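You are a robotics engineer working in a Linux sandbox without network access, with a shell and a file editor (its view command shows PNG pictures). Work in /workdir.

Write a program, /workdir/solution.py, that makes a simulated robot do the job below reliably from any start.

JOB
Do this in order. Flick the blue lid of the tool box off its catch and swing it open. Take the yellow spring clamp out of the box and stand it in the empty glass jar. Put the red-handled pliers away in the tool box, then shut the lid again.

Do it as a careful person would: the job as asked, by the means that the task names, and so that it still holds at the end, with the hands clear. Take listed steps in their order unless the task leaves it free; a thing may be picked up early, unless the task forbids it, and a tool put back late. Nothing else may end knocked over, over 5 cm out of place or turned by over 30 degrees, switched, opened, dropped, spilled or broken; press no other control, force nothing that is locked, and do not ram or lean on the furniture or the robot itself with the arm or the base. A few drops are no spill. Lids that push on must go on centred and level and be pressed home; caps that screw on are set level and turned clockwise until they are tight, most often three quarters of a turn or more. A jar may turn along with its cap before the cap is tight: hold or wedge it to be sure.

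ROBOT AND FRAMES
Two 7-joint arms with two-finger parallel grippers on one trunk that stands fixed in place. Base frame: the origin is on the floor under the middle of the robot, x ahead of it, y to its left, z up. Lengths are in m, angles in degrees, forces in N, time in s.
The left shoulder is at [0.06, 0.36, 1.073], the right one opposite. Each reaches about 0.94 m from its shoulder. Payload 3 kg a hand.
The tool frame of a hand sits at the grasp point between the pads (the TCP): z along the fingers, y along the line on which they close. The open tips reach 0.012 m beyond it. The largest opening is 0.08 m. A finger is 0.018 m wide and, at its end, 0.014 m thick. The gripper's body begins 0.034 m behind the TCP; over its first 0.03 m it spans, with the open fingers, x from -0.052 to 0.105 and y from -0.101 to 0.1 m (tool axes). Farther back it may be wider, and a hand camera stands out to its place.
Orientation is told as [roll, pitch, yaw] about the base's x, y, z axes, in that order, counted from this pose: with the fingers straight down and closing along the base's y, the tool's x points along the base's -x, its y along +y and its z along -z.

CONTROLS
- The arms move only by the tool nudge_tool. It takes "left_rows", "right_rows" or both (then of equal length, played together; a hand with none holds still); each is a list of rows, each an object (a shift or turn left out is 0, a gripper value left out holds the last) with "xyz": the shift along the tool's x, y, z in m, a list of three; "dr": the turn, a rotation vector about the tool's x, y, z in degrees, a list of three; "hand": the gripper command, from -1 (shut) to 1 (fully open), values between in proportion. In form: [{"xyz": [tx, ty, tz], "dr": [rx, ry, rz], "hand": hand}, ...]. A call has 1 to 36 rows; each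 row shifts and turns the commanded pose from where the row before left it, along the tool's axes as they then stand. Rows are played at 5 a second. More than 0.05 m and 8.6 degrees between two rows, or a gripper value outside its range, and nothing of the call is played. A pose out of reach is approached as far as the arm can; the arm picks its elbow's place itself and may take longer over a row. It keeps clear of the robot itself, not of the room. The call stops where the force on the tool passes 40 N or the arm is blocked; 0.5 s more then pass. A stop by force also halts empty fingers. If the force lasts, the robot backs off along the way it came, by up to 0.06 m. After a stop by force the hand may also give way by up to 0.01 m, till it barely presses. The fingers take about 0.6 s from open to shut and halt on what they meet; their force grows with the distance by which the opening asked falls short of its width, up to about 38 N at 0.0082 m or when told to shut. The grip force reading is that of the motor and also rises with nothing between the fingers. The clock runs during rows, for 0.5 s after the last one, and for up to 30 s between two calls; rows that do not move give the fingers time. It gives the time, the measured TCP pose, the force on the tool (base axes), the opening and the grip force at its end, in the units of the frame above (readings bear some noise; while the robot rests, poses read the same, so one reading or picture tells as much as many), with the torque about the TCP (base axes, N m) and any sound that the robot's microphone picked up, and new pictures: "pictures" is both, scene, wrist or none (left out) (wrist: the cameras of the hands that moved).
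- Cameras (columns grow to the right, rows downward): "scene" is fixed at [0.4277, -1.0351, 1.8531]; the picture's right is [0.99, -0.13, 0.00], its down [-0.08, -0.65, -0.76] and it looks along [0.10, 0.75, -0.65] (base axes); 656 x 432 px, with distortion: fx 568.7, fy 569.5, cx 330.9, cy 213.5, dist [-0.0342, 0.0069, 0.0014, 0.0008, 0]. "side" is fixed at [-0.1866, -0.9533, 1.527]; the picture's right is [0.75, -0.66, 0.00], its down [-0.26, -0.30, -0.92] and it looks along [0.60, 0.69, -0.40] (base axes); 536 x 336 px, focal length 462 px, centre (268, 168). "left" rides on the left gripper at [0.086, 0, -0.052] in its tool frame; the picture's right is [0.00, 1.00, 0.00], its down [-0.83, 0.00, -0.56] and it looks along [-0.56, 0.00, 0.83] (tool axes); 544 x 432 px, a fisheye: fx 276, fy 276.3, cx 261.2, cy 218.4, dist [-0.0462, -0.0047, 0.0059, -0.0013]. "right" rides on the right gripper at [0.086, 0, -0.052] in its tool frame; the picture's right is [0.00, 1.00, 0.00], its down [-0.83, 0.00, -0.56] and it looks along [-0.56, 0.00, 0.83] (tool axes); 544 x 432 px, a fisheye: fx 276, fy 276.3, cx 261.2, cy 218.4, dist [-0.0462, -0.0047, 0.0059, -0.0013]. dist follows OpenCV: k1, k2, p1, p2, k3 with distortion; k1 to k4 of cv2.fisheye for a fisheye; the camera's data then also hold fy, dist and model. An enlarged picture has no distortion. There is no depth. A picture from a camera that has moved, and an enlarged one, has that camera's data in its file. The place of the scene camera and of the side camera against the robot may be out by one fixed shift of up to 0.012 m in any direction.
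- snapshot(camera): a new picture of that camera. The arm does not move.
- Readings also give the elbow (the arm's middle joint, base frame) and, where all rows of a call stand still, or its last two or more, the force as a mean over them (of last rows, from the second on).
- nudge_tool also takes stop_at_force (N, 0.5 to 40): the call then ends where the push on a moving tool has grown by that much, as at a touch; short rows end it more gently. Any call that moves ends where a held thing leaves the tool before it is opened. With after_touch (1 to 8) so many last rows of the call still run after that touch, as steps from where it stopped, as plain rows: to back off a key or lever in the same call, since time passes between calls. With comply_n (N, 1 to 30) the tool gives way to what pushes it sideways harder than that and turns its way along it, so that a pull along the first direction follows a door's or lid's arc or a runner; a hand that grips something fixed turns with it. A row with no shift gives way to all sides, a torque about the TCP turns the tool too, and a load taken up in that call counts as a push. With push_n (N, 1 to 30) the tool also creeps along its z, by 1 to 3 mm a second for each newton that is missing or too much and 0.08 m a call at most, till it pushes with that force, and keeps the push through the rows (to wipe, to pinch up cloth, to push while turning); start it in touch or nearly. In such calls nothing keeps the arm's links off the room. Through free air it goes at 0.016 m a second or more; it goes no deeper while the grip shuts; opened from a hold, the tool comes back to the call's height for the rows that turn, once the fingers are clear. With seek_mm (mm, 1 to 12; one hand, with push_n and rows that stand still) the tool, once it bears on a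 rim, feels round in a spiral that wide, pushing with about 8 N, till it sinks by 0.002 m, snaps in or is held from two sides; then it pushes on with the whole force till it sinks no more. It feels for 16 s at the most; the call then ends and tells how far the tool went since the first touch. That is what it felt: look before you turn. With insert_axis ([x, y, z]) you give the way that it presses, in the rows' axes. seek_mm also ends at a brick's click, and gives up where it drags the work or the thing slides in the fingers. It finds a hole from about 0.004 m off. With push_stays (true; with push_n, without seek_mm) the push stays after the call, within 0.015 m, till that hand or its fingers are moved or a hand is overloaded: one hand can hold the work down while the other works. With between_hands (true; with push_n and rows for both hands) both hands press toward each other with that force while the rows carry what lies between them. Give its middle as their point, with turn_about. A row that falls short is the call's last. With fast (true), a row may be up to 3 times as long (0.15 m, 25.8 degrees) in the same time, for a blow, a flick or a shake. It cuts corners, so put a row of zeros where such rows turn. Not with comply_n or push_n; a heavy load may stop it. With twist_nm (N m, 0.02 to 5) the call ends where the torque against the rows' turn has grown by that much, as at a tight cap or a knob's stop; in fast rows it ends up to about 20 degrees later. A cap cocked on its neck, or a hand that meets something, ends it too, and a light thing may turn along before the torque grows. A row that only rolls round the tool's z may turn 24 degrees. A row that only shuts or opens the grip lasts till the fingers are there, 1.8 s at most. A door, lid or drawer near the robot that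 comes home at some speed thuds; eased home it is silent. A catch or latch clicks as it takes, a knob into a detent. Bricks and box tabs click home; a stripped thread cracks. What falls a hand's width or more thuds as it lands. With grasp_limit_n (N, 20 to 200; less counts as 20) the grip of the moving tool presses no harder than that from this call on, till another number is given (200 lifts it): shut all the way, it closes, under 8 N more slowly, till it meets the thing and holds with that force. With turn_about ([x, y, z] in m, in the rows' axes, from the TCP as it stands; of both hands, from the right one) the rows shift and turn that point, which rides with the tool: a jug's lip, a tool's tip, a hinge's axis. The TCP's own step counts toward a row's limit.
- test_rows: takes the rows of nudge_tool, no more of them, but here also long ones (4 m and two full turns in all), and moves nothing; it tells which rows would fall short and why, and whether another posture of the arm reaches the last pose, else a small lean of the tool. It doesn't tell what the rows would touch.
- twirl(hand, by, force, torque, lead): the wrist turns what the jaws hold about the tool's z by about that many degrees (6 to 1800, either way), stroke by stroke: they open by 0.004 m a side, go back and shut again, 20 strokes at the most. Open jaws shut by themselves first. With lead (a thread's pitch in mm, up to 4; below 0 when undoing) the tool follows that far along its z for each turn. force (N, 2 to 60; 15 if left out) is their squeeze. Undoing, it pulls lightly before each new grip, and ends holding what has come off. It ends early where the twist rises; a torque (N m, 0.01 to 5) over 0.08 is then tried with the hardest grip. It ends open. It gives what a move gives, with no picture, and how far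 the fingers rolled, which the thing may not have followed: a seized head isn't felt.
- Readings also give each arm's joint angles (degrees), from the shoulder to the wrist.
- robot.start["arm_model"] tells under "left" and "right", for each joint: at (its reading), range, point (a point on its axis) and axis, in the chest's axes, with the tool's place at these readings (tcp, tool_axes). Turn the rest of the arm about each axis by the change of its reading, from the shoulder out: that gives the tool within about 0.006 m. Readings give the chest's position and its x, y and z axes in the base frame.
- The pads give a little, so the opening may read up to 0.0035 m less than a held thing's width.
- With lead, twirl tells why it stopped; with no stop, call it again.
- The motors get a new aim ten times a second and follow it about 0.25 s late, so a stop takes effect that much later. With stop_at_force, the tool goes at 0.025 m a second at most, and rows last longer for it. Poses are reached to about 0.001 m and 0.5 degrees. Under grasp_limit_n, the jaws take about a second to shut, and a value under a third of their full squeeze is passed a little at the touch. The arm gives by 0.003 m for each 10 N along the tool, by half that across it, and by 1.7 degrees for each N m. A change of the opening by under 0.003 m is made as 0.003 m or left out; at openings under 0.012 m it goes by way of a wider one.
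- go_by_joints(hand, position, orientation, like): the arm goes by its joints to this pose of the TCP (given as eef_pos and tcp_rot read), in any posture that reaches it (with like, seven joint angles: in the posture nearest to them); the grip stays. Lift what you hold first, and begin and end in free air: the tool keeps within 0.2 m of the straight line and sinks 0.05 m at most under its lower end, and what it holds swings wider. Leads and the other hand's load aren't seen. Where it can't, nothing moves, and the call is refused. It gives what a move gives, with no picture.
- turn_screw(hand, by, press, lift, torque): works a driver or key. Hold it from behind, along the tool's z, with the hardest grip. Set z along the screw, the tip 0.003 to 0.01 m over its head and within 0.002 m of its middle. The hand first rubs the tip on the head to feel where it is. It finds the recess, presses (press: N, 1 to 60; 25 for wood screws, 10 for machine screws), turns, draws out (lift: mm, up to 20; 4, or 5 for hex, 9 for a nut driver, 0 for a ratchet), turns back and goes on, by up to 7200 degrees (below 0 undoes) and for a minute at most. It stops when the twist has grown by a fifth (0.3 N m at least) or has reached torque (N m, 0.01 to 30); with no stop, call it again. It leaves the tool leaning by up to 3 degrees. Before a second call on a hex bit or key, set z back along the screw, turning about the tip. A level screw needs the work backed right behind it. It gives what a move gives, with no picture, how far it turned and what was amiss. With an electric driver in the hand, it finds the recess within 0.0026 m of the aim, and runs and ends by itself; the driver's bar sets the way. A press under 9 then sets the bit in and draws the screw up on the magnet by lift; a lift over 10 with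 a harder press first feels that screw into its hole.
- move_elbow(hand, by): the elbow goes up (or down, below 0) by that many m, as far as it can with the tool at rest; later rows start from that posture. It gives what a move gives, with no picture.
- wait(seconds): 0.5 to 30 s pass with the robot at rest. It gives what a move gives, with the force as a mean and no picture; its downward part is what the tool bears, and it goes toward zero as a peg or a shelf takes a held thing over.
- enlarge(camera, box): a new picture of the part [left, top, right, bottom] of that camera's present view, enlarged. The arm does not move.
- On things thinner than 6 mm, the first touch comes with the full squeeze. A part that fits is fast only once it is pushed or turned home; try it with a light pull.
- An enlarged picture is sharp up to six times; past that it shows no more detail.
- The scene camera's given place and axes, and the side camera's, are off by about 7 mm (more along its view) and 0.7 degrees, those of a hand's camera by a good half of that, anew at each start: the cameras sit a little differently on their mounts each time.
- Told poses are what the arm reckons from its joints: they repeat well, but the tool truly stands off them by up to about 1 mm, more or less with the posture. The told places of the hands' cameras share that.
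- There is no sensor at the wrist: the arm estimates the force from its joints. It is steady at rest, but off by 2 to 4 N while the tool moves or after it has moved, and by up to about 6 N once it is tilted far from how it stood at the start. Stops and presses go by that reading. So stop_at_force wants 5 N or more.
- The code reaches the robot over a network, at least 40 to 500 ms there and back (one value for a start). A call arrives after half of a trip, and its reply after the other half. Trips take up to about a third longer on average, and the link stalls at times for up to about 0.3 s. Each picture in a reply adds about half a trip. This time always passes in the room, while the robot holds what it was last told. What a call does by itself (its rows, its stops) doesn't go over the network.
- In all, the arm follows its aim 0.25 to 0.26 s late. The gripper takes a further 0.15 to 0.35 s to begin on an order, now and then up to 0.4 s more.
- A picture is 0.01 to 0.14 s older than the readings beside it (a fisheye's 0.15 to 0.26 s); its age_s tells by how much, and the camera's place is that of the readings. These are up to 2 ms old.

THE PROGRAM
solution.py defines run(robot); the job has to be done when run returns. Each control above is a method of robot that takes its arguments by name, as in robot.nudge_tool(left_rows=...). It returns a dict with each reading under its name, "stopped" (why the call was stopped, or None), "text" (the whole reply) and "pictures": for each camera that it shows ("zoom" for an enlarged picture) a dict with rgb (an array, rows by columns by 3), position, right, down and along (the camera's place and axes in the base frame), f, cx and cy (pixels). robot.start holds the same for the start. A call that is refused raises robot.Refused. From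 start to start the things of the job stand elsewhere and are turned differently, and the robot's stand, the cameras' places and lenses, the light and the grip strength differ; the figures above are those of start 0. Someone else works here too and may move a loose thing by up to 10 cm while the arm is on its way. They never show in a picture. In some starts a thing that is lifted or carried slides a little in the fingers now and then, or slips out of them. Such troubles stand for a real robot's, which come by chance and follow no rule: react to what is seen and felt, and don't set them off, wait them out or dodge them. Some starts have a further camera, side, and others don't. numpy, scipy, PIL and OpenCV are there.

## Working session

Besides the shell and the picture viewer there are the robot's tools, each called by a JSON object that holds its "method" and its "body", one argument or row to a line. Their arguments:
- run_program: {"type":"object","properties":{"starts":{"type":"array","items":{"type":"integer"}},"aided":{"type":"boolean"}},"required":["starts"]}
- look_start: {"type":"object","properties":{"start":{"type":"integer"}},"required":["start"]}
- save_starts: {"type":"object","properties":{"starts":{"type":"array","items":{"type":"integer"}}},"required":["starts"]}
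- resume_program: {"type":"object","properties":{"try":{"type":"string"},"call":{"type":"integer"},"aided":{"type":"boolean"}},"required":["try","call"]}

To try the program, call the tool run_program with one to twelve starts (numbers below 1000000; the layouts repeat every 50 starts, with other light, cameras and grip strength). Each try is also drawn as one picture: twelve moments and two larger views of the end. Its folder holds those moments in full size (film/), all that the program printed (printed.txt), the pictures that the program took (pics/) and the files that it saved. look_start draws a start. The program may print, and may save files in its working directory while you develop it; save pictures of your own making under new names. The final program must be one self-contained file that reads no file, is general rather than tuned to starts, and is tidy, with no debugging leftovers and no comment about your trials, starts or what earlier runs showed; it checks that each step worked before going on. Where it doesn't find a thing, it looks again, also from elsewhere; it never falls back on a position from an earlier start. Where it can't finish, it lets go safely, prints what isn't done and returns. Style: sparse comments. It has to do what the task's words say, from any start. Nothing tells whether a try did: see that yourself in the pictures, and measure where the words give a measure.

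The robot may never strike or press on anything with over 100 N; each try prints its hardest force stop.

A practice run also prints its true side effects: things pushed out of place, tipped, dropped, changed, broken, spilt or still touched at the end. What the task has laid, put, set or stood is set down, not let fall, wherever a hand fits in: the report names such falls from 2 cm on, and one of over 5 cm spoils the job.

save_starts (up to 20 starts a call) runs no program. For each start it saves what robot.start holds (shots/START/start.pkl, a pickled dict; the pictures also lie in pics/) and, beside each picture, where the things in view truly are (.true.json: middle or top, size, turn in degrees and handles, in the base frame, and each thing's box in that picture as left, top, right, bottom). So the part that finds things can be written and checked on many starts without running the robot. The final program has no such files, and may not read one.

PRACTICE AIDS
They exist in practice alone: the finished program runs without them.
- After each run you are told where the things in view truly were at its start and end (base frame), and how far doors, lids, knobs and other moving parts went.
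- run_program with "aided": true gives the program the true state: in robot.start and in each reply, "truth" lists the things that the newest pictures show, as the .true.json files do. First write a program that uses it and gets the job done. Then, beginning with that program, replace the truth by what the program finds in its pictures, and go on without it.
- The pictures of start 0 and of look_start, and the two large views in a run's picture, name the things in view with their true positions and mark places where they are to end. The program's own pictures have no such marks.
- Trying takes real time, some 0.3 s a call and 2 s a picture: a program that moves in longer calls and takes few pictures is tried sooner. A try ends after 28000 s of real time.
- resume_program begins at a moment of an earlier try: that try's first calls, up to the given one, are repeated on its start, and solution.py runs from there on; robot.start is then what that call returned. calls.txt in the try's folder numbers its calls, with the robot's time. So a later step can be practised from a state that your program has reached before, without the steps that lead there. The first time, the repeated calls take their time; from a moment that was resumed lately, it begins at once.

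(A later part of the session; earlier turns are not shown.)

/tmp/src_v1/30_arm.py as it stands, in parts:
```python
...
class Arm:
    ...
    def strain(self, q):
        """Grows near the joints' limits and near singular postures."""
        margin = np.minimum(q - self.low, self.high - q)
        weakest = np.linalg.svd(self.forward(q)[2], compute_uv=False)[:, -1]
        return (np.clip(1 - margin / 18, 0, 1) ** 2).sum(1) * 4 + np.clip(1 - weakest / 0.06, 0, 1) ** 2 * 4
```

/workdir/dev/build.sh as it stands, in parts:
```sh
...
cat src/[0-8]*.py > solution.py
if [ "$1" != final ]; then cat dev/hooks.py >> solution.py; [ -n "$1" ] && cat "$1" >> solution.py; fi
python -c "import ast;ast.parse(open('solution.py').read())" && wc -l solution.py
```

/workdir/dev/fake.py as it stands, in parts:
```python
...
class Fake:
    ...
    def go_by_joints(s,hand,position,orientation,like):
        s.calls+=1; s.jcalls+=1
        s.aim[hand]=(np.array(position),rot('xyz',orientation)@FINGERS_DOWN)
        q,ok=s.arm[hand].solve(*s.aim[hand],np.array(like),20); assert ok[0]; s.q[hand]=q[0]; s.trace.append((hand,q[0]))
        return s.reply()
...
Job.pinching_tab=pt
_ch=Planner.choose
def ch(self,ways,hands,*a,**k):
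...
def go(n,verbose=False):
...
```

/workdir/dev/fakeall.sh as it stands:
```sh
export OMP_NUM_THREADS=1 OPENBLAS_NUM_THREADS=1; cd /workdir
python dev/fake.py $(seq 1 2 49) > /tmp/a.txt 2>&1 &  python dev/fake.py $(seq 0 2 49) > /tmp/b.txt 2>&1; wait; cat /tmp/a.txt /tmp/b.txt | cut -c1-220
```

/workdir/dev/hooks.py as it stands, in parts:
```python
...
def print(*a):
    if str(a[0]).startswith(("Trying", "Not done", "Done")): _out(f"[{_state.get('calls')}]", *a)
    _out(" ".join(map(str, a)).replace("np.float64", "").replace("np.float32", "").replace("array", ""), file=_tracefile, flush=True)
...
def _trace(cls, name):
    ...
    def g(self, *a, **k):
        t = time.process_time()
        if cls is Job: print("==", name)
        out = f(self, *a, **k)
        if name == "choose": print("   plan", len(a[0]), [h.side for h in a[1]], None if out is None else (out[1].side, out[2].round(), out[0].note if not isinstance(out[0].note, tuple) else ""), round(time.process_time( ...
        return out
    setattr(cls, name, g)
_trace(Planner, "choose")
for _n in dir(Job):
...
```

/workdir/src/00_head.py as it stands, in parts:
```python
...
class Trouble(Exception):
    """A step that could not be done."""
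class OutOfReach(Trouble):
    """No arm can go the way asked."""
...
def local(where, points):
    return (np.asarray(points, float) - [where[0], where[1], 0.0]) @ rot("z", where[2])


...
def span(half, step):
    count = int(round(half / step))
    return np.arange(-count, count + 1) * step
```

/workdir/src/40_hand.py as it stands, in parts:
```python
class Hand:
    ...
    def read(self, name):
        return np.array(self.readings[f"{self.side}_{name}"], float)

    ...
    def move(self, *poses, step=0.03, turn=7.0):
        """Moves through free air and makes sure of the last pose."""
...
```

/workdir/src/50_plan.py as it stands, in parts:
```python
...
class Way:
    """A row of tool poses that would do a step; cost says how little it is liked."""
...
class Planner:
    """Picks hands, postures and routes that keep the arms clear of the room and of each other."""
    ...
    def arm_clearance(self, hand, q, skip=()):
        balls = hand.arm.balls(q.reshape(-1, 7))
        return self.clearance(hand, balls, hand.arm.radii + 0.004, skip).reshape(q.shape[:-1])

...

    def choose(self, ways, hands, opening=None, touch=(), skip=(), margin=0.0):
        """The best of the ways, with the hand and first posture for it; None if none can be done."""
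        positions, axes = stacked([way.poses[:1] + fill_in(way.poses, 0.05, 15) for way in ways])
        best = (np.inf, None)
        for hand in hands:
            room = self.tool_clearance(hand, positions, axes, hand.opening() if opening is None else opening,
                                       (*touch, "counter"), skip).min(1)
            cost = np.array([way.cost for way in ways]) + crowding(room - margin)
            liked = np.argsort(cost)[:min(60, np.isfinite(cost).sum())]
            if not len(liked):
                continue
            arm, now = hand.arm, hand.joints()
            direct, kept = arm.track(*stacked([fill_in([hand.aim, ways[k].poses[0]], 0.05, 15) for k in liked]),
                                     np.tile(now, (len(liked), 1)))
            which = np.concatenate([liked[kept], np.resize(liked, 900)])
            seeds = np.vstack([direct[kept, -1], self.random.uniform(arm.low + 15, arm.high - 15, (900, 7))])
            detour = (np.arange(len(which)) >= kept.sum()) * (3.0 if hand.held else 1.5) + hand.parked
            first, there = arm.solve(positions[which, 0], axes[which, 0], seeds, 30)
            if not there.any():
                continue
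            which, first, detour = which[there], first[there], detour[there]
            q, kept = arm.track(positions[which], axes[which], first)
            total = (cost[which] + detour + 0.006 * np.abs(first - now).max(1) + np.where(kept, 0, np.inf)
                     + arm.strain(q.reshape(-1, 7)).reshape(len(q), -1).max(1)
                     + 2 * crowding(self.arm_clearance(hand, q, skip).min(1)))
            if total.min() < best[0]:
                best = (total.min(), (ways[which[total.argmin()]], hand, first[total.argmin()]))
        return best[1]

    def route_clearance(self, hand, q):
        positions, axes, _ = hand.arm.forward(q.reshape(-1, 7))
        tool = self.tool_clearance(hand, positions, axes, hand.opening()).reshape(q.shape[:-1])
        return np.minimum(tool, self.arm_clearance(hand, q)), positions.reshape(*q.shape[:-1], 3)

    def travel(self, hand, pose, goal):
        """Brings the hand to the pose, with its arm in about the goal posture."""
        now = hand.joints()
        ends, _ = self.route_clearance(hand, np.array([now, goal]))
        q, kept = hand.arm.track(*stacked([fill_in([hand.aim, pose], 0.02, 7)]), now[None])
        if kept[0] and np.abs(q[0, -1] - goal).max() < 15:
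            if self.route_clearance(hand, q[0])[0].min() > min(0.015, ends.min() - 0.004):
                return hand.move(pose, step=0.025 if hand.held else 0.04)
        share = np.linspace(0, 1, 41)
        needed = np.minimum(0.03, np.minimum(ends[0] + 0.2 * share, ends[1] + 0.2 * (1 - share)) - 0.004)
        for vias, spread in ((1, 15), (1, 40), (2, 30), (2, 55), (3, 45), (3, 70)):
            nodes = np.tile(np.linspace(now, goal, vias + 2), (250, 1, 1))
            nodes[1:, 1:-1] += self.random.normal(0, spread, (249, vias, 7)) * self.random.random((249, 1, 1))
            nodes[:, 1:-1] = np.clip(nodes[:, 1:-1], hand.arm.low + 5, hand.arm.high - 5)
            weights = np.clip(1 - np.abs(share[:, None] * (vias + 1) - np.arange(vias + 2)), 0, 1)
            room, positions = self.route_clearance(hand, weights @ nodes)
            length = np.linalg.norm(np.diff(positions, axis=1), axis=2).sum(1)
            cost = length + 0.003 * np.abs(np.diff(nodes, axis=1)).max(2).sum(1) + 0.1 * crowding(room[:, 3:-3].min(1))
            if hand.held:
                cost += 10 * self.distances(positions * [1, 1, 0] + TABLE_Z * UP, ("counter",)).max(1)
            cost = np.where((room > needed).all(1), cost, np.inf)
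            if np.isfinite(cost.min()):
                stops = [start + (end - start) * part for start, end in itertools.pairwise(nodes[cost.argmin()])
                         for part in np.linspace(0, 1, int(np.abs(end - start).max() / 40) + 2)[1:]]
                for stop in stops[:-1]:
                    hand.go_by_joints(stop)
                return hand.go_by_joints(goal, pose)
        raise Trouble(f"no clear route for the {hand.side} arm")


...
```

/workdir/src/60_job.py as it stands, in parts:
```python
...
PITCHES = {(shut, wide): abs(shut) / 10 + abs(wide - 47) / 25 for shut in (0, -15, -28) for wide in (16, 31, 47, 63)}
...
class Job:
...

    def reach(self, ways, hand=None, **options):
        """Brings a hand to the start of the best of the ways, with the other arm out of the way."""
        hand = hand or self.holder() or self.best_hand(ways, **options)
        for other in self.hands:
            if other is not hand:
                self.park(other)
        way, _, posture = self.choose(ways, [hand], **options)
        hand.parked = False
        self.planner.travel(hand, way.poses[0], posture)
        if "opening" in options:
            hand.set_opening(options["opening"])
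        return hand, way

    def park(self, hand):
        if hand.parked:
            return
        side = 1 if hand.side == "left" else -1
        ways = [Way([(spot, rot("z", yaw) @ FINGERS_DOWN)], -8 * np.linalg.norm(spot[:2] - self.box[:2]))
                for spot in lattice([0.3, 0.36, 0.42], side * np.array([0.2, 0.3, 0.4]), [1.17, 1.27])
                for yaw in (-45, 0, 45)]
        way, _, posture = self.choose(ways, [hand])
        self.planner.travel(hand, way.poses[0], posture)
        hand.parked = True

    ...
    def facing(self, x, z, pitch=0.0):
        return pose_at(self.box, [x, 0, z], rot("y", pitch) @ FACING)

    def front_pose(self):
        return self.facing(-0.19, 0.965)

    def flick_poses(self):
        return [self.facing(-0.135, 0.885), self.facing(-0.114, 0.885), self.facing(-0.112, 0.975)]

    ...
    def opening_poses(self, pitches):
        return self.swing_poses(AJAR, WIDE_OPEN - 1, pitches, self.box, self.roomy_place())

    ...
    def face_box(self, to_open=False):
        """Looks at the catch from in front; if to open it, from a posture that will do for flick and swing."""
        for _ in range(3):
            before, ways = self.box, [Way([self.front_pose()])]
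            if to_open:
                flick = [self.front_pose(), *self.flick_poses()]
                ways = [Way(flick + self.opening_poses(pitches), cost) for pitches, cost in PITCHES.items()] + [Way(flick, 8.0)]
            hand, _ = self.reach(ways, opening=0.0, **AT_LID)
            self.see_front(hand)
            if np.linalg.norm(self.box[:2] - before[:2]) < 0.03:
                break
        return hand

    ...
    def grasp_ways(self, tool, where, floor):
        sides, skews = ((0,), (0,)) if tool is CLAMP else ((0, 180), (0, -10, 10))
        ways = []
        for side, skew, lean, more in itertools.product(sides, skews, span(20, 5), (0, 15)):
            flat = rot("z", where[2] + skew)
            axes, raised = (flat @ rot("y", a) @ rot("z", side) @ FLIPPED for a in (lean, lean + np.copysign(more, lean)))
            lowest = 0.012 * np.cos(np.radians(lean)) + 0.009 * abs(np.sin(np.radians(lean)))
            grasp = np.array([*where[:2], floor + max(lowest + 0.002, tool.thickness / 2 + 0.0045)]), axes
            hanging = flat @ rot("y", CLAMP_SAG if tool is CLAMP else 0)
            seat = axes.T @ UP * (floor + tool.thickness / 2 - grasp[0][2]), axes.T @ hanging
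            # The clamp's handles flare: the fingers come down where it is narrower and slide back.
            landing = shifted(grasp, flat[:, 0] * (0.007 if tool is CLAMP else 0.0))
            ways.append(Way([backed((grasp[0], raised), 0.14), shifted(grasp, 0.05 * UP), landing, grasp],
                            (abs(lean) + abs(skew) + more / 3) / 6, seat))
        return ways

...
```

```bash
cd /workdir && python dev/fake.py 43 v 2>&1 | tail -32 | cut -c1-200; python - <<'EOF'
exec(open('/workdir/dev/fake.py').read().split("if __name__")[0])
R=Fake(43,0); print(R.box,R.pl,local(R.box,[*R.pl[:2],0]),R.pl[2]-R.box[2])
EOF
```

```text
    hand, way = self.hover(tool, where, TABLE_Z, self.hook_ways, None, 0.02)
                ~~~~~~~~~~^^^^^^^^^^^^^^^^^^^^^^^^^^^^^^^^^^^^^^^^^^^^^^^^^^
  File "/workdir/dev/fake.py", line 74, in hover
    h,w=_hover(self,tool,*a); R.notes.append(f'({tool.name[0]} lean {np.degrees(np.arccos(-w.poses[2][1][2,2])):.0f} cost {w.cost:.1f})'); return h,w
        ~~~~~~^^^^^^^^^^^^^^
  File "/workdir/src/60_job.py", line 349, in hover
    chosen, way = self.reach(ways_to(where), hand, opening=opening)
                  ~~~~~~~~~~^^^^^^^^^^^^^^^^^^^^^^^^^^^^^^^^^^^^^^^
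  File "/workdir/src/60_job.py", line 57, in reach
    hand = hand or self.holder() or self.best_hand(ways, **options)
                                    ~~~~~~~~~~~~~~^^^^^^^^^^^^^^^^^
  File "/workdir/src/60_job.py", line 53, in best_hand
    return self.choose(ways, self.hands, skip=(*skip, "other arm"), **options)[1]
           ~~~~~~~~~~~^^^^^^^^^^^^^^^^^^^^^^^^^^^^^^^^^^^^^^^^^^^^^^^^^^^^^^^^
  File "/workdir/src/60_job.py", line 49, in choose
    raise OutOfReach("no arm can get there without touching something")
OutOfReach: no arm can get there without touching something
  plan open_lid 13 ['right', 'left'] ('left', array([  94.,   36.,  -28.,  108., -144.,   48.,   -8.]), None, array([ 0.4405, -0.3622,  0.975 ]))
  plan open_lid 54 ['right'] ('right', array([ -7., -54.,  -1., 133.,  -1., 101., -53.]), None, array([ 0.3 , -0.4 ,  1.27]))
  plan open_lid 13 ['left'] ('left', array([  75.,   32.,   -7.,  109., -148.,   54.,  -16.]), None, array([ 0.4405, -0.3622,  0.975 ]))
  plan open_lid 12 ['right', 'left'] ('right', array([106.,  17., -58., 165., -86.,  90.,  -6.]), '', array([ 0.5987, -0.5277,  1.1815]))
  plan open_lid 54 ['left'] ('left', array([ 49., -76., -31., 148., -31., 103., -12.]), None, array([0.3 , 0.4 , 1.17]))
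  plan open_lid 12 ['right'] ('right', array([ 83.,  11., -37., 165., -89.,  97.,  -6.]), '', array([ 0.5987, -0.5277,  1.1815]))
  plan move_clamp 34 ['right', 'left'] ('right', array([  7., -49., -80., 116., -24.,  74., -78.]), np.float64(15.0), array([ 0.0767, -0.8199,  0.944 ]))
  plan move_clamp 6 ['right'] ('right', array([ 62., -40., -63., 136., -38.,  70.,  65.]), None, array([ 0.5026, -0.4316,  1.06  ]))
  plan move_clamp 18 ['right'] ('right', array([ 72., -32., -81., 136., -39.,  56.,  62.]), '', array([ 0.5274, -0.4564,  0.84  ]))
  plan move_clamp 34 ['right'] ('right', array([  1., -51., -77., 121., -28.,  67., -64.]), np.float64(0.0), array([ 0.0709, -0.807 ,  0.9459]))
  plan stow_pliers 30 ['right', 'left'] ('right', array([ 29.,  28., -15.,  72.,   7.,  80., -31.]), None, array([ 0.7282, -0.1481,  1.12  ]))
  plan stow_pliers 30 ['right'] ('right', array([ 29.,  28., -15.,  72.,   7.,  80., -31.]), None, array([ 0.7282, -0.1481,  1.12  ]))
  plan stow_pliers 108 ['right', 'left'] None
  plan stow_pliers 6 ['right', 'left'] None
43 FAIL stow_pliers no arm can get there without touching something calls 50 rows 268 surve:0 l r (-15,47) open_:9 r (c lean 0 cost 0.0) move_:4 r 9 s
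[  0.516  -0.445 -45.   ] [   0.8864   -0.0519 -176.    ] [-0.0161  0.5399  0.    ] -131.0
```

```bash
cd /workdir && python - <<'EOF'
p='src/60_job.py'; s=open(p).read()
s=s.replace('''        sides, skews = ((0,), (0,)) if tool is CLAMP else ((0, 180), (0, -10, 10))
        ways = []
        for side, skew, lean, more in itertools.product(sides, skews, span(20, 5), (0, 15)):
''','''        sides, skews = ((0,), (0,)) if tool is CLAMP else ((0, 180), (0, -10, 10))
        slants = [*itertools.product(skews, span(20, 5)), *itertools.product((0,), (-44, -36, -28, 28, 36, 44))]
        ways = []
        for side, (skew, lean), more in itertools.product(sides, slants, (0, 15)):
''')
open(p,'w').write(s)
EOF
time bash dev/fakeall.sh
```

```text
1 ok calls 71 rows 526 surve:0 l l (0,47) open_:0 r (c lean 0 cost 0.0) move_:0 l l (p lean 0 cost 0.0) stow_:0 l (0,47) l shut_:0 15 s
3 ok calls 77 rows 520 surve:0 l l (0,31) open_:0 r (c lean 0 cost 0.0) move_:0 l l (p lean 10 cost 2.5) stow_:4 r (0,31) r shut_:4 14 s
5 ok calls 72 rows 522 surve:0 l l (0,47) open_:0 r (c lean 0 cost 0.0) move_:0 l l (p lean 0 cost 0.0) stow_:2 r (0,47) r shut_:0 16 s
7 ok calls 74 rows 512 surve:0 l l (0,47) open_:0 r (c lean 0 cost 0.0) move_:0 l l (p lean 0 cost 0.0) stow_:2 r (0,47) r shut_:3 15 s
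9 ok calls 74 rows 517 surve:0 l l (0,47) open_:0 r (c lean 0 cost 0.0) move_:0 l l (p lean 0 cost 0.0) stow_:4 r (0,47) r shut_:0 14 s
11 ok calls 73 rows 535 surve:0 l l (0,47) open_:0 r (c lean 0 cost 0.0) move_:0 l l (p lean 0 cost 0.0) stow_:3 r (0,47) r shut_:0 16 s
13 ok calls 73 rows 537 surve:0 l l (0,47) open_:0 r (c lean 0 cost 0.0) move_:0 l l (p lean 5 cost 0.8) stow_:3 r (0,47) r shut_:0 15 s
15 ok calls 73 rows 529 surve:0 l l (0,47) open_:0 r (c lean 0 cost 0.0) move_:0 l l (p lean 5 cost 0.8) stow_:3 r (0,47) r shut_:0 15 s
17 ok calls 73 rows 523 surve:0 l l (0,47) open_:0 r (c lean 0 cost 0.0) move_:0 l l (p lean 0 cost 0.0) stow_:3 r (0,47) r shut_:0 15 s
19 ok calls 83 rows 581 surve:0 l l (0,31) open_:0 r (c lean 0 cost 0.0) move_:0 l l (p lean 12 cost 1.5) HOOK l l (p lean 0 cost 0.0) stow_:4 r (0,31) r shut_:0 15 s
21 ok calls 74 rows 521 surve:0 l l (0,47) open_:0 r (c lean 0 cost 0.0) move_:0 l l (p lean 0 cost 0.0) stow_:4 r (0,47) r shut_:0 14 s
23 ok calls 73 rows 532 surve:0 l l (0,47) open_:0 r (c lean 0 cost 0.0) move_:0 l l (p lean 5 cost 0.8) stow_:3 r (0,47) r shut_:0 14 s
25 ok calls 87 rows 649 surve:0 l l (0,47) open_:0 r (c lean 0 cost 0.0) move_:0 l l (p lean 15 cost 2.5) STAGE l l (p lean 5 cost 0.8) stow_:4 r (0,47) r shut_:0 17 s
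27 ok calls 74 rows 505 surve:0 l l (0,47) open_:0 r (c lean 0 cost 0.0) move_:0 l l (p lean 0 cost 0.0) stow_:2 r (0,47) r shut_:3 15 s
29 ok calls 74 rows 524 surve:0 l l (0,47) open_:0 r (c lean 0 cost 0.0) move_:0 l l (p lean 0 cost 0.0) stow_:4 r (0,47) r shut_:0 16 s
/workdir/dev/fake.py:74: RuntimeWarning: invalid value encountered in arccos
  h,w=_hover(self,tool,*a); R.notes.append(f'({tool.name[0]} lean {np.degrees(np.arccos(-w.poses[2][1][2,2])):.0f} cost {w.cost:.1f})'); return h,w
31 ok calls 78 rows 506 surve:0 l l (0,47) open_:0 r (c lean 0 cost 0.0) move_:0 l l (p lean nan cost 0.0) stow_:5 r (0,47) r shut_:0 15 s
33 ok calls 78 rows 511 surve:0 l l (0,31) open_:0 r (c lean 0 cost 0.0) move_:0 l l (p lean 15 cost 3.3) stow_:4 l (0,31) l shut_:5 14 s
35 ok calls 71 rows 532 surve:0 l l (0,47) open_:0 r (c lean 0 cost 0.0) move_:0 l l (p lean 0 cost 0.0) stow_:0 l (0,47) l shut_:0 15 s
37 ok calls 78 rows 501 surve:0 l l (0,31) open_:0 r (c lean 0 cost 0.0) move_:0 l l (p lean 0 cost 0.0) stow_:3 l (0,31) l shut_:6 15 s
39 ok calls 71 rows 559 surve:0 l l (0,47) open_:0 r (c lean 0 cost 0.0) move_:0 l l (p lean 0 cost 0.0) stow_:0 r (0,47) r shut_:0 15 s
41 ok calls 73 rows 528 surve:0 l l (0,31) open_:0 r (c lean 0 cost 0.0) move_:0 l l (p lean nan cost 0.0) stow_:3 r (0,31) r shut_:0 15 s
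43 FAIL shut_lid no clear route for the left arm calls 98 rows 575 surve:0 l r (-15,47) open_:9 r (c lean 0 cost 0.0) move_:4 r r (p lean 36 cost 6.0) STAGE r r (p lean 0 cost 0.0) stow_:4 r (0,47) l 19 s
45 ok calls 82 rows 580 surve:0 l l (0,47) open_:0 r (c lean 0 cost 0.0) move_:0 l l (p lean 12 cost 1.5) HOOK l l (p lean 0 cost 0.0) stow_:3 r (0,47) r shut_:0 16 s
47 ok calls 76 rows 500 surve:0 l l (0,47) open_:0 r (c lean 0 cost 0.0) move_:0 l l (p lean 0 cost 0.0) stow_:3 r (0,47) r shut_:0 15 s
49 ok calls 77 rows 503 surve:0 l l (0,47) open_:0 r (c lean 0 cost 0.0) move_:0 l l (p lean 0 cost 0.0) stow_:4 r (0,47) r shut_:4 14 s
0 ok calls 71 rows 530 surve:0 l l (0,47) open_:0 r (c lean 0 cost 0.0) move_:0 l l (p lean 0 cost 0.0) stow_:0 l (0,47) l shut_:0 15 s
2 ok calls 83 rows 576 surve:0 l l (0,47) open_:0 r (c lean 0 cost 0.0) move_:0 l l (p lean 12 cost 1.5) HOOK l l (p lean 0 cost 0.0) stow_:4 r (0,47) r shut_:0 16 s
4 ok calls 77 rows 506 surve:0 l l (0,47) open_:0 r (c lean 0 cost 0.0) move_:0 l l (p lean 0 cost 0.0) stow_:4 r (0,47) r shut_:0 15 s
6 ok calls 73 rows 522 surve:0 l l (0,47) open_:0 r (c lean 0 cost 0.0) move_:0 l l (p lean 0 cost 1.7) stow_:3 r (0,47) r shut_:0 15 s
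8 FAIL stow_pliers no clear route for the left arm calls 42 rows 290 surve:0 l l (0,47) open_:0 r (c lean 0 cost 0.0) move_:0 l l 13 s
10 ok calls 74 rows 508 surve:0 l l (0,47) open_:0 r (c lean 0 cost 0.0) move_:0 l l (p lean 15 cost 4.2) stow_:2 r (0,47) r shut_:3 16 s
12 ok calls 86 rows 563 surve:0 l l (0,47) open_:0 r (c lean 0 cost 0.0) move_:0 l l (p lean 12 cost 1.5) HOOK l l (p lean 0 cost 0.0) stow_:4 r (0,47) r shut_:4 17 s
14 ok calls 74 rows 518 surve:0 l l (0,47) open_:0 r (c lean 0 cost 0.0) move_:0 l l (p lean 0 cost 0.0) stow_:4 r (0,47) r shut_:0 15 s
16 ok calls 74 rows 533 surve:0 l l (0,47) open_:0 r (c lean 0 cost 0.0) move_:0 l l (p lean 0 cost 0.0) stow_:4 r (0,47) r shut_:0 15 s
18 ok calls 80 rows 502 surve:0 l l (0,47) open_:0 r (c lean 0 cost 0.0) move_:0 l l (p lean 20 cost 5.8) stow_:3 r (-28,16) r shut_:4 18 s
20 ok calls 74 rows 524 surve:0 l l (0,47) open_:0 r (c lean 0 cost 0.0) move_:0 l l (p lean 0 cost 0.0) stow_:4 r (0,47) r shut_:0 14 s
22 ok calls 79 rows 500 surve:0 l l (0,47) open_:0 r (c lean 0 cost 0.8) move_:0 l l (p lean 0 cost 0.0) stow_:4 l (0,47) l shut_:6 14 s
24 ok calls 76 rows 504 surve:0 l l (0,47) open_:0 r (c lean 0 cost 0.0) move_:0 l l (p lean 5 cost 0.8) stow_:3 r (-15,47) r shut_:0 16 s
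26 ok calls 88 rows 637 surve:0 l l (0,47) open_:0 r (c lean 0 cost 0.0) move_:0 l l (p lean 15 cost 2.5) STAGE l l (p lean 0 cost 0.0) stow_:5 r (0,47) r shut_:0 17 s
28 ok calls 91 rows 616 surve:0 l l (0,31) open_:0 r (c lean 0 cost 0.0) move_:0 l l (p lean 28 cost 4.7) STAGE l l (p lean 0 cost 0.0) stow_:4 l (0,31) l shut_:5 14 s
30 ok calls 74 rows 515 surve:0 l l (0,47) open_:0 r (c lean 0 cost 0.0) move_:0 l l (p lean 0 cost 0.0) stow_:4 r (0,47) r shut_:0 16 s
32 ok calls 74 rows 521 surve:0 l l (0,47) open_:0 r (c lean 0 cost 0.0) move_:0 l l (p lean 0 cost 0.0) stow_:4 r (0,47) r shut_:0 16 s
34 ok calls 74 rows 521 surve:0 l l (0,47) open_:0 r (c lean 0 cost 0.0) move_:0 l l (p lean 0 cost 0.0) stow_:4 r (0,47) r shut_:0 16 s
36 ok calls 75 rows 509 surve:0 l l (0,47) open_:0 r (c lean 0 cost 0.0) move_:0 l l (p lean 0 cost 0.0) stow_:2 r (0,47) r shut_:4 15 s
38 ok calls 76 rows 511 surve:0 l l (0,31) open_:0 r (c lean 0 cost 0.0) move_:0 l l (p lean 0 cost 0.0) stow_:0 l (0,31) l shut_:6 14 s
40 ok calls 91 rows 614 surve:0 l l (0,47) open_:0 r (c lean 0 cost 0.0) move_:0 l l (p lean 36 cost 6.0) STAGE l l (p lean 0 cost 0.0) stow_:5 r (0,47) r shut_:0 18 s
42 ok calls 74 rows 526 surve:0 l l (0,47) open_:0 r (c lean 0 cost 0.0) move_:0 l l (p lean 0 cost 0.0) stow_:4 r (0,47) r shut_:0 15 s
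44 ok calls 71 rows 525 surve:0 l l (0,47) open_:0 r (c lean 0 cost 0.0) move_:0 l l (p lean 0 cost 0.0) stow_:0 l (0,47) l shut_:0 15 s
46 ok calls 75 rows 509 surve:0 l l (0,47) open_:0 r (c lean 0 cost 0.0) move_:0 l l (p lean 0 cost 0.0) stow_:2 r (0,47) r shut_:4 14 s
48 ok calls 79 rows 503 surve:0 l l (0,47) open_:0 r (c lean 0 cost 0.0) move_:0 l l (p lean 5 cost 0.8) stow_:6 r (0,47) r shut_:0 15 s
real	6m25.767s
user	12m13.558s
sys	0m13.330s
```

```bash
cd /workdir && (python dev/fake.py 9 v 2>&1 | tail -14 | cut -c1-200) & (cd /workdir; python dev/fake.py 8 v 2>&1 | tail -6 | cut -c1-200; python dev/fake.py 43 v 2>&1 | tail -18 | cut -c1-200) > /tmp/o8.txt; wait; cat /tmp/o8.txt
```

```text
  plan stow_pliers 30 ['right', 'left'] ('left', array([-27., -11.,  26., 123.,   5.,  68.,  -4.]), None, array([0.56, 0.36, 1.12]))
  plan stow_pliers 54 ['right'] ('right', array([-10., -54.,   0., 133.,   0., 101., -55.]), None, array([ 0.3 , -0.4 ,  1.27]))
  plan stow_pliers 30 ['left'] ('left', array([-27., -11.,  26., 123.,   5.,  68.,  -4.]), None, array([0.56, 0.36, 1.12]))
  plan stow_pliers 132 ['right', 'left'] ('left', array([-100.,  -42.,   94.,  124.,   48.,   63.,   70.]), '', array([0.5975, 0.3559, 0.834 ]))
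  plan stow_pliers 132 ['left'] ('left', array([-101.,  -34.,   96.,  125.,   41.,   59., -106.]), '', array([0.5975, 0.3559, 0.834 ]))
  plan stow_pliers 6 ['left'] ('left', array([-102.,  -56.,  101.,   77.,   55.,   88.,    5.]), None, array([0.661, 0.   , 1.06 ]))
  plan stow_pliers 180 ['left'] ('left', array([-103.,  -62.,  100.,   77.,   61.,   88.,   45.]), None, array([0.67 , 0.   , 0.838]))
  plan shut_lid 12 ['right', 'left'] ('right', array([  10.,   30.,   26.,   76.,  -47.,   45., -126.]), '', array([0.5662, 0.    , 0.9668]))
  plan shut_lid 54 ['left'] ('left', array([-71., -50.,  38., 120.,  28., 102.,   7.]), None, array([0.42, 0.4 , 1.27]))
  plan shut_lid 12 ['right'] ('right', array([  10.,   30.,   26.,   76.,  -47.,   45., -126.]), '', array([0.5662, 0.    , 0.9668]))
  plan shut_lid 1 ['right', 'left'] ('right', array([  34.,   15.,   22.,  141., -124.,   80.,  -24.]), None, array([0.49 , 0.   , 0.965]))
  plan shut_lid 1 ['right'] ('right', array([  34.,   15.,   22.,  141., -124.,   80.,  -24.]), None, array([0.49 , 0.   , 0.965]))
  plan shut_lid 54 ['right'] ('right', array([ 20., -57., -14., 133., -12., 103., -35.]), None, array([ 0.3 , -0.4 ,  1.27]))
9 ok calls 74 rows 517 surve:0 l l (0,47) open_:0 r (c lean 0 cost 0.0) move_:0 l l (p lean 0 cost 0.0) stow_:4 r (0,47) r shut_:0 13 s
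  plan stow_pliers 30 ['right', 'left'] ('left', array([-28., -21.,  25., 131.,   9.,  68.,  -8.]), None, array([0.51, 0.36, 1.12]))
  plan stow_pliers 54 ['right'] ('right', array([-17., -54.,   4., 133.,   3., 101., -59.]), None, array([ 0.3 , -0.4 ,  1.27]))
  plan stow_pliers 30 ['left'] ('left', array([-28., -21.,  25., 131.,   9.,  68.,  -8.]), None, array([0.51, 0.36, 1.12]))
  plan stow_pliers 132 ['right', 'left'] ('left', array([-103.,  -63.,   82.,  132.,   60.,   75.,   68.]), '', array([0.5252, 0.4687, 0.8347]))
  plan stow_pliers 132 ['left'] ('left', array([  74.,   79., -101.,  131.,   70.,   88.,   63.]), '', array([0.5252, 0.4687, 0.8347]))
8 FAIL stow_pliers no clear route for the left arm calls 42 rows 290 surve:0 l l (0,47) open_:0 r (c lean 0 cost 0.0) move_:0 l l 11 s
  plan stow_pliers 30 ['right'] ('right', array([ 29.,  28., -15.,  72.,   7.,  80., -31.]), None, array([ 0.7282, -0.1481,  1.12  ]))
  plan stow_pliers 132 ['right', 'left'] ('right', array([  22.,   41.,   -0.,   88.,  -32.,   19., -135.]), '', array([ 0.8864, -0.0519,  0.837 ]))
  plan stow_pliers 132 ['right'] ('right', array([  22.,   41.,   -0.,   88.,  -32.,   19., -135.]), '', array([ 0.8864, -0.0519,  0.837 ]))
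  plan stow_pliers 6 ['right'] ('right', array([-103.,  -81.,   65.,  132.,   66.,  102.,  -14.]), None, array([ 0.5026, -0.4316,  1.06  ]))
  plan stow_pliers 180 ['right'] None
  plan stow_pliers 96 ['right'] ('right', array([-134.,  -72.,  101.,   61.,   89.,  120.,   37.]), None, array([ 0.714 , -0.1339,  0.837 ]))
  plan stow_pliers 30 ['right', 'left'] ('right', array([-109.,  -71.,   77.,   76.,   74.,  107.,   35.]), None, array([ 0.6858, -0.1056,  1.12  ]))
  plan stow_pliers 30 ['right'] ('right', array([-109.,  -71.,   77.,   76.,   74.,  107.,   35.]), None, array([ 0.6858, -0.1056,  1.12  ]))
  plan stow_pliers 132 ['right', 'left'] ('right', array([-109.,  -81.,   85.,   85.,   82.,   96.,   30.]), '', array([ 0.714 , -0.1339,  0.834 ]))
  plan stow_pliers 132 ['right'] ('right', array([-109.,  -81.,   85.,   85.,   82.,   96.,   30.]), '', array([ 0.714 , -0.1339,  0.834 ]))
  plan stow_pliers 6 ['right'] ('right', array([-101.,  -77.,   66.,  132.,   64.,   98.,  -13.]), None, array([ 0.5026, -0.4316,  1.06  ]))
  plan stow_pliers 180 ['right'] ('right', array([-100.,  -72.,   71.,  134.,   64.,   90.,  -53.]), None, array([ 0.509, -0.438,  0.838]))
  plan shut_lid 12 ['right', 'left'] ('right', array([-102.,   66.,  120.,  130.,  -95.,   88., -100.]), '', array([ 0.4356, -0.3646,  0.9668]))
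  plan shut_lid 12 ['right'] ('right', array([  83.,  -74.,  -59.,  130., -100.,   95., -101.]), '', array([ 0.4356, -0.3646,  0.9668]))
  plan shut_lid 1 ['right', 'left'] ('left', array([  78.,   32.,   -9.,  109., -149.,   53.,  -15.]), None, array([ 0.3817, -0.3107,  0.965 ]))
  plan shut_lid 54 ['right'] ('right', array([107., -78., -39., 142., -40., 107.,  38.]), None, array([ 0.3 , -0.2 ,  1.17]))
  plan shut_lid 1 ['left'] ('left', array([  98.,   37.,  -31.,  107., -145.,   47.,   -5.]), None, array([ 0.3817, -0.3107,  0.965 ]))
43 FAIL shut_lid no clear route for the left arm calls 98 rows 575 surve:0 l r (-15,47) open_:9 r (c lean 0 cost 0.0) move_:4 r r (p lean 36 cost 6.0) STAGE r r (p lean 0 cost 0.0) stow_:4 r (0,47) l 
```

```bash
cd /workdir && cat > /tmp/dbg.py <<'EOF'
src=open('/workdir/src/50_plan.py').read()
exec(open('/workdir/dev/fake.py').read().split("if __name__")[0])
import textwrap
body=src[src.index("    def choose"):src.index("    def route_clearance")]
body=body.replace("            if total.min() < best[0]:",'''            if len(hands)==1 and R.step in STEPS:
                st=arm.strain(q.reshape(-1, 7)).reshape(len(q), -1).max(1); cl=self.arm_clearance(hand, q, skip).min(1)
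                for name,sel in (('best',np.ones(len(q),bool)),('direct',detour<1.4),('near',np.abs(first-now)[:,:4].max(1)<60)):
                    t=np.where(sel,total,np.inf); k=t.argmin()
                    print('     ',name,sel.sum(),round(t[k],2),'way',round(cost[which][k],2),'strain',round(st[k],2),'clear',round(cl[k],3),first[k].round(),q[k,-1].round())
            if total.min() < best[0]:''')
exec(textwrap.dedent(body)); _ch=choose
STEPS=sys.argv[2:]
go(int(sys.argv[1]),True); print(R.arm['left'].low,R.arm['left'].high)
EOF
python /tmp/dbg.py 9 stow_pliers | grep -v "open_lid\|move_clamp" | cut -c1-200 & python /tmp/dbg.py 8 stow_pliers 2>&1 | grep -v "open_lid\|move_clamp" | cut -c1-200 | tail -12 > /tmp/o8.txt; wait; cat /tmp/o8.txt
```

```text
  plan stow_pliers 30 ['right', 'left'] ('left', array([-27., -11.,  26., 123.,   5.,  68.,  -4.]), None, array([0.56, 0.36, 1.12]))
      best 491 -3.08 way -4.18 strain 0.0 clear 0.091 [-10. -54.   0. 133.   0. 101. -55.] [-10. -54.   0. 133.   0. 101. -55.]
      direct 51 -3.08 way -4.18 strain 0.0 clear 0.091 [-10. -54.   0. 133.   0. 101. -55.] [-10. -54.   0. 133.   0. 101. -55.]
      near 170 -3.08 way -4.18 strain 0.0 clear 0.091 [-10. -54.   0. 133.   0. 101. -55.] [-10. -54.   0. 133.   0. 101. -55.]
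  plan stow_pliers 54 ['right'] ('right', array([-10., -54.,   0., 133.,   0., 101., -55.]), None, array([ 0.3 , -0.4 ,  1.27]))
      best 461 2.52 way 0.31 strain 0.0 clear 0.06 [-27. -11.  26. 123.   5.  68.  -4.] [-27. -11.  26. 123.   5.  68.  -4.]
      direct 30 2.52 way 0.31 strain 0.0 clear 0.06 [-27. -11.  26. 123.   5.  68.  -4.] [-27. -11.  26. 123.   5.  68.  -4.]
      near 147 2.52 way 0.31 strain 0.0 clear 0.06 [-27. -11.  26. 123.   5.  68.  -4.] [-27. -11.  26. 123.   5.  68.  -4.]
  plan stow_pliers 30 ['left'] ('left', array([-27., -11.,  26., 123.,   5.,  68.,  -4.]), None, array([0.56, 0.36, 1.12]))
  plan stow_pliers 132 ['right', 'left'] ('left', array([-100.,  -42.,   94.,  124.,   48.,   63.,   70.]), '', array([0.5975, 0.3559, 0.834 ]))
      best 485 3.36 way 0.59 strain 0.0 clear 0.086 [-101.  -34.   96.  125.   41.   59. -106.] [-118.  -43.  120.  126.   56.   46. -114.]
      direct 54 6.81 way 1.42 strain 0.0 clear 0.008 [-25.   5.  18. 130.  19.  46. -98.] [-15.  22.  14. 130. -11.  29. -70.]
      near 174 3.43 way 0.59 strain 0.0 clear 0.063 [ 20.   6. -19. 127.   2.  47. -79.] [ 17.  22. -16. 130.  12.  30. -86.]
  plan stow_pliers 132 ['left'] ('left', array([-101.,  -34.,   96.,  125.,   41.,   59., -106.]), '', array([0.5975, 0.3559, 0.834 ]))
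      best 442 1.73 way 0.43 strain 0.0 clear 0.09 [-102.  -56.  101.   77.   55.   88.    5.] [-102.  -56.  101.   77.   55.   88.    5.]
      direct 6 1.73 way 0.43 strain 0.0 clear 0.09 [-102.  -56.  101.   77.   55.   88.    5.] [-102.  -56.  101.   77.   55.   88.    5.]
      near 128 1.73 way 0.43 strain 0.0 clear 0.09 [-102.  -56.  101.   77.   55.   88.    5.] [-102.  -56.  101.   77.   55.   88.    5.]
  plan stow_pliers 6 ['left'] ('left', array([-102.,  -56.,  101.,   77.,   55.,   88.,    5.]), None, array([0.661, 0.   , 1.06 ]))
      best 400 4.62 way 3.05 strain 0.0 clear 0.041 [-103.  -62.  100.   77.   61.   88.   45.] [-103.  -74.  110.   83.   70.   73.   42.]
      direct 21 4.62 way 3.05 strain 0.0 clear 0.041 [-103.  -62.  100.   77.   61.   88.   45.] [-103.  -74.  110.   83.   70.   73.   42.]
      near 99 4.62 way 3.05 strain 0.0 clear 0.041 [-103.  -62.  100.   77.   61.   88.   45.] [-103.  -74.  110.   83.   70.   73.   42.]
  plan stow_pliers 180 ['left'] ('left', array([-103.,  -62.,  100.,   77.,   61.,   88.,   45.]), None, array([0.67 , 0.   , 0.838]))
  plan shut_lid 12 ['right', 'left'] ('right', array([  10.,   30.,   26.,   76.,  -47.,   45., -126.]), '', array([0.5662, 0.    , 0.9668]))
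  plan shut_lid 54 ['left'] ('left', array([-71., -50.,  38., 120.,  28., 102.,   7.]), None, array([0.42, 0.4 , 1.27]))
  plan shut_lid 12 ['right'] ('right', array([  10.,   30.,   26.,   76.,  -47.,   45., -126.]), '', array([0.5662, 0.    , 0.9668]))
  plan shut_lid 1 ['right', 'left'] ('right', array([  34.,   15.,   22.,  141., -124.,   80.,  -24.]), None, array([0.49 , 0.   , 0.965]))
  plan shut_lid 1 ['right'] ('right', array([  34.,   15.,   22.,  141., -124.,   80.,  -24.]), None, array([0.49 , 0.   , 0.965]))
  plan shut_lid 54 ['right'] ('right', array([ 20., -57., -14., 133., -12., 103., -35.]), None, array([ 0.3 , -0.4 ,  1.27]))
9 ok calls 74 rows 517 surve:0 l l (0,47) open_:0 r (c lean 0 cost 0.0) move_:0 l l (p lean 0 cost 0.0) stow_:4 r (0,47) r shut_:0 14 s
[-164.  -99. -164.    6. -164.  -33. -209.] [164.  99. 164. 174. 164. 179. 119.]
  plan stow_pliers 54 ['right'] ('right', array([-17., -54.,   4., 133.,   3., 101., -59.]), None, array([ 0.3 , -0.4 ,  1.27]))
      best 461 2.35 way 0.31 strain 0.0 clear 0.069 [-28. -21.  25. 131.   9.  68.  -8.] [-28. -21.  25. 131.   9.  68.  -8.]
      direct 30 2.35 way 0.31 strain 0.0 clear 0.069 [-28. -21.  25. 131.   9.  68.  -8.] [-28. -21.  25. 131.   9.  68.  -8.]
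      near 173 2.35 way 0.31 strain 0.0 clear 0.069 [-28. -21.  25. 131.   9.  68.  -8.] [-28. -21.  25. 131.   9.  68.  -8.]
  plan stow_pliers 30 ['left'] ('left', array([-28., -21.,  25., 131.,   9.,  68.,  -8.]), None, array([0.51, 0.36, 1.12]))
  plan stow_pliers 132 ['right', 'left'] ('left', array([-103.,  -63.,   82.,  132.,   60.,   75.,   68.]), '', array([0.5252, 0.4687, 0.8347]))
      best 455 5.24 way 1.6 strain 0.05 clear 0.041 [  74.   79. -101.  131.   70.   88.   63.] [ 72.  83. -83. 134.  85.  78.  61.]
      direct 38 inf way 1.3 strain 4.0 clear -0.053 [-51.  -5.  38. 139.   4.  45. 105.] [-42.  16.  26. 141. -17.  25. 119.]
      near 128 9.71 way 6.72 strain 0.0 clear 0.046 [ 21.  15. -16. 119. -26.  71. -41.] [ 16.  22. -20. 129. -31.  52. -38.]
  plan stow_pliers 132 ['left'] ('left', array([  74.,   79., -101.,  131.,   70.,   88.,   63.]), '', array([0.5252, 0.4687, 0.8347]))
8 FAIL stow_pliers no clear route for the left arm calls 42 rows 290 surve:0 l l (0,47) open_:0 r (c lean 0 cost 0.0) move_:0 l l 12 s
[-164.  -99. -164.    6. -164.  -33. -209.] [164.  99. 164. 174. 164. 179. 119.]
```

```bash
cd /workdir && python - <<'EOF'
p='src/50_plan.py'; s=open(p).read()
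s=s.replace('''    def choose(self, ways, hands, opening=None, touch=(), skip=(), margin=0.0):
        """The best of the ways, with the hand and first posture for it; None if none can be done."""''','''    def rank(self, ways, hands, opening=None, touch=(), skip=(), margin=0.0):
        """The ways that can be done, best first, each with a hand and a first posture for it."""''')
s=s.replace("        best = (np.inf, None)\n","        options = []\n")
s=s.replace("0.006 * np.abs(first - now).max(1)","0.012 * np.abs(first - now).max(1)")
s=s.replace('''            if total.min() < best[0]:
                best = (total.min(), (ways[which[total.argmin()]], hand, first[total.argmin()]))
        return best[1]
''','''            options += [(total[k], ways[which[k]], hand, first[k]) for k in np.flatnonzero(np.isfinite(total))]
        if not options:
            raise OutOfReach("no arm can get there without touching something")
        return [option[1:] for option in sorted(options, key=lambda option: option[0])]

    def best_hand(self, ways, skip=(), **options):
        return self.rank(ways, self.hands, skip=(*skip, "other arm"), **options)[0][1]

    def bring(self, hand, ways, **options):
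        """Brings the hand to the start of the best way that it has a route to."""
        tried = []
        for way, _, posture in self.rank(ways, [hand], **options):
            if len(tried) < 8 and all(np.abs(posture - other).max() > 30 for other in tried):
                if self.travel(hand, way.poses[0], posture):
                    return way
                tried.append(posture)
        raise Trouble(f"no clear route for the {hand.side} arm")
''')
s=s.replace('''"""Brings the hand to the pose, with its arm in about the goal posture."""''','''"""Moves the hand to the pose, with its arm in about the goal posture; False if no route is clear."""''')
s=s.replace('''                return hand.move(pose, step=0.025 if hand.held else 0.04)''','''                hand.move(pose, step=0.025 if hand.held else 0.04)
                return True''')
s=s.replace('''                return hand.go_by_joints(goal, pose)
        raise Trouble(f"no clear route for the {hand.side} arm")''','''                hand.go_by_joints(goal, pose)
                return True
        return False''')
open(p,'w').write(s)

p='src/60_job.py'; s=open(p).read()
a=s.index("    def choose(self"); b=s.index("    def reach(self")
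s=s[:a]+s[b:]
s=s.replace("self.best_hand(","self.planner.best_hand(")
s=s.replace('''        way, _, posture = self.choose(ways, [hand], **options)
        hand.parked = False
        self.planner.travel(hand, way.poses[0], posture)
''','''        hand.parked = False
        way = self.planner.bring(hand, ways, **options)
''')
s=s.replace('''        way, _, posture = self.choose(ways, [hand])
        self.planner.travel(hand, way.poses[0], posture)
''','''        self.planner.bring(hand, ways)
''')
s=s.replace('''            before, ways = self.box, [Way([self.front_pose()])]
            if to_open:
                flick = [self.front_pose(), *self.flick_poses()]
                ways = [Way(flick + self.opening_poses(pitches), cost) for pitches, cost in PITCHES.items()] + [Way(flick, 8.0)]
''','''            before, flick = self.box, [self.front_pose(), *self.flick_poses()]
            if to_open:
                ways = [Way(flick + self.opening_poses(pitches), cost) for pitches, cost in PITCHES.items()] + [Way(flick, 8.0)]
            else:
                ways = [Way(flick[:1])] + [Way([self.facing(-0.165, 0.955, pitch)], 1.0) for pitch in (0, -15, -28)]
''')
open(p,'w').write(s)

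p='dev/fake.py'; s=open(p).read()
a=s.index("_ch=Planner.choose"); b=s.index("def go(")
s=s[:a]+'''_ch=Planner.rank
def ch(self,ways,hands,*a,**k):
    try: out=_ch(self,ways,hands,*a,**k)
    except OutOfReach:
        if R.v: print('  plan',R.step,len(ways),[h.side for h in hands],None)
        raise
    o=out[0]
    if R.v: print('  plan',R.step,len(ways),[h.side for h in hands],(o[1].side,o[2].round(),o[0].note if not isinstance(o[0].note,tuple) else '',o[0].poses[-1][0]))
    if len(hands)==2: R.notes.append(o[1].side[0])
    return out
Planner.rank=ch
_tr=Planner.travel
def tr(self,*a):
    ok=_tr(self,*a)
    if not ok: R.notes.append('NOROUTE')
    return ok
Planner.travel=tr
'''+s[b:]
s=s.replace("np.arccos(-w.poses[2][1][2,2])","np.arccos(min(1,-w.poses[2][1][2,2]))")
open(p,'w').write(s)
p='dev/hooks.py'; s=open(p).read()
s=s.replace('''        if name == "choose": print("   plan", len(a[0]), [h.side for h in a[1]], None if out is None else (out[1].side, out[2].round(), out[0].note if not isinstance(out[0].note, tuple) else ""), round(time.process_time() - t, 1), "s")''','''        if name == "travel": print("   travel", a[0].side, a[2].round(), out)''')
s=s.replace('_trace(Planner, "choose")','_trace(Planner, "travel")')
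open(p,'w').write(s)
EOF
export OMP_NUM_THREADS=1 OPENBLAS_NUM_THREADS=1; python dev/fake.py 43 18 & python dev/fake.py 8 9; wait; dev/build.sh
```

```text
8 ok calls 77 rows 501 surve:0 l l (0,47) open_:0 r (c lean 0 cost 0.0) move_:0 l l NOROUTE (p lean 5 cost 1.7) stow_:4 r (0,47) r shut_:0 17 s
43 ok calls 118 rows 530 surve:0 l r (-15,47) open_:9 r (c lean 0 cost 0.0) move_:4 r r (p lean 36 cost 6.0) STAGE r r (p lean 0 cost 0.0) stow_:14 r (0,47) l NOROUTE shut_:12 NOROUTE 21 s
9 ok calls 75 rows 503 surve:0 l l (0,47) open_:0 r (c lean 0 cost 0.0) move_:0 l l (p lean 0 cost 0.0) stow_:2 r (0,47) r shut_:4 14 s
18 ok calls 73 rows 521 surve:0 l l (0,47) open_:0 r (c lean 0 cost 0.0) move_:0 l l (p lean 20 cost 5.8) stow_:3 r (0,47) r shut_:0 16 s
1497 solution.py
```

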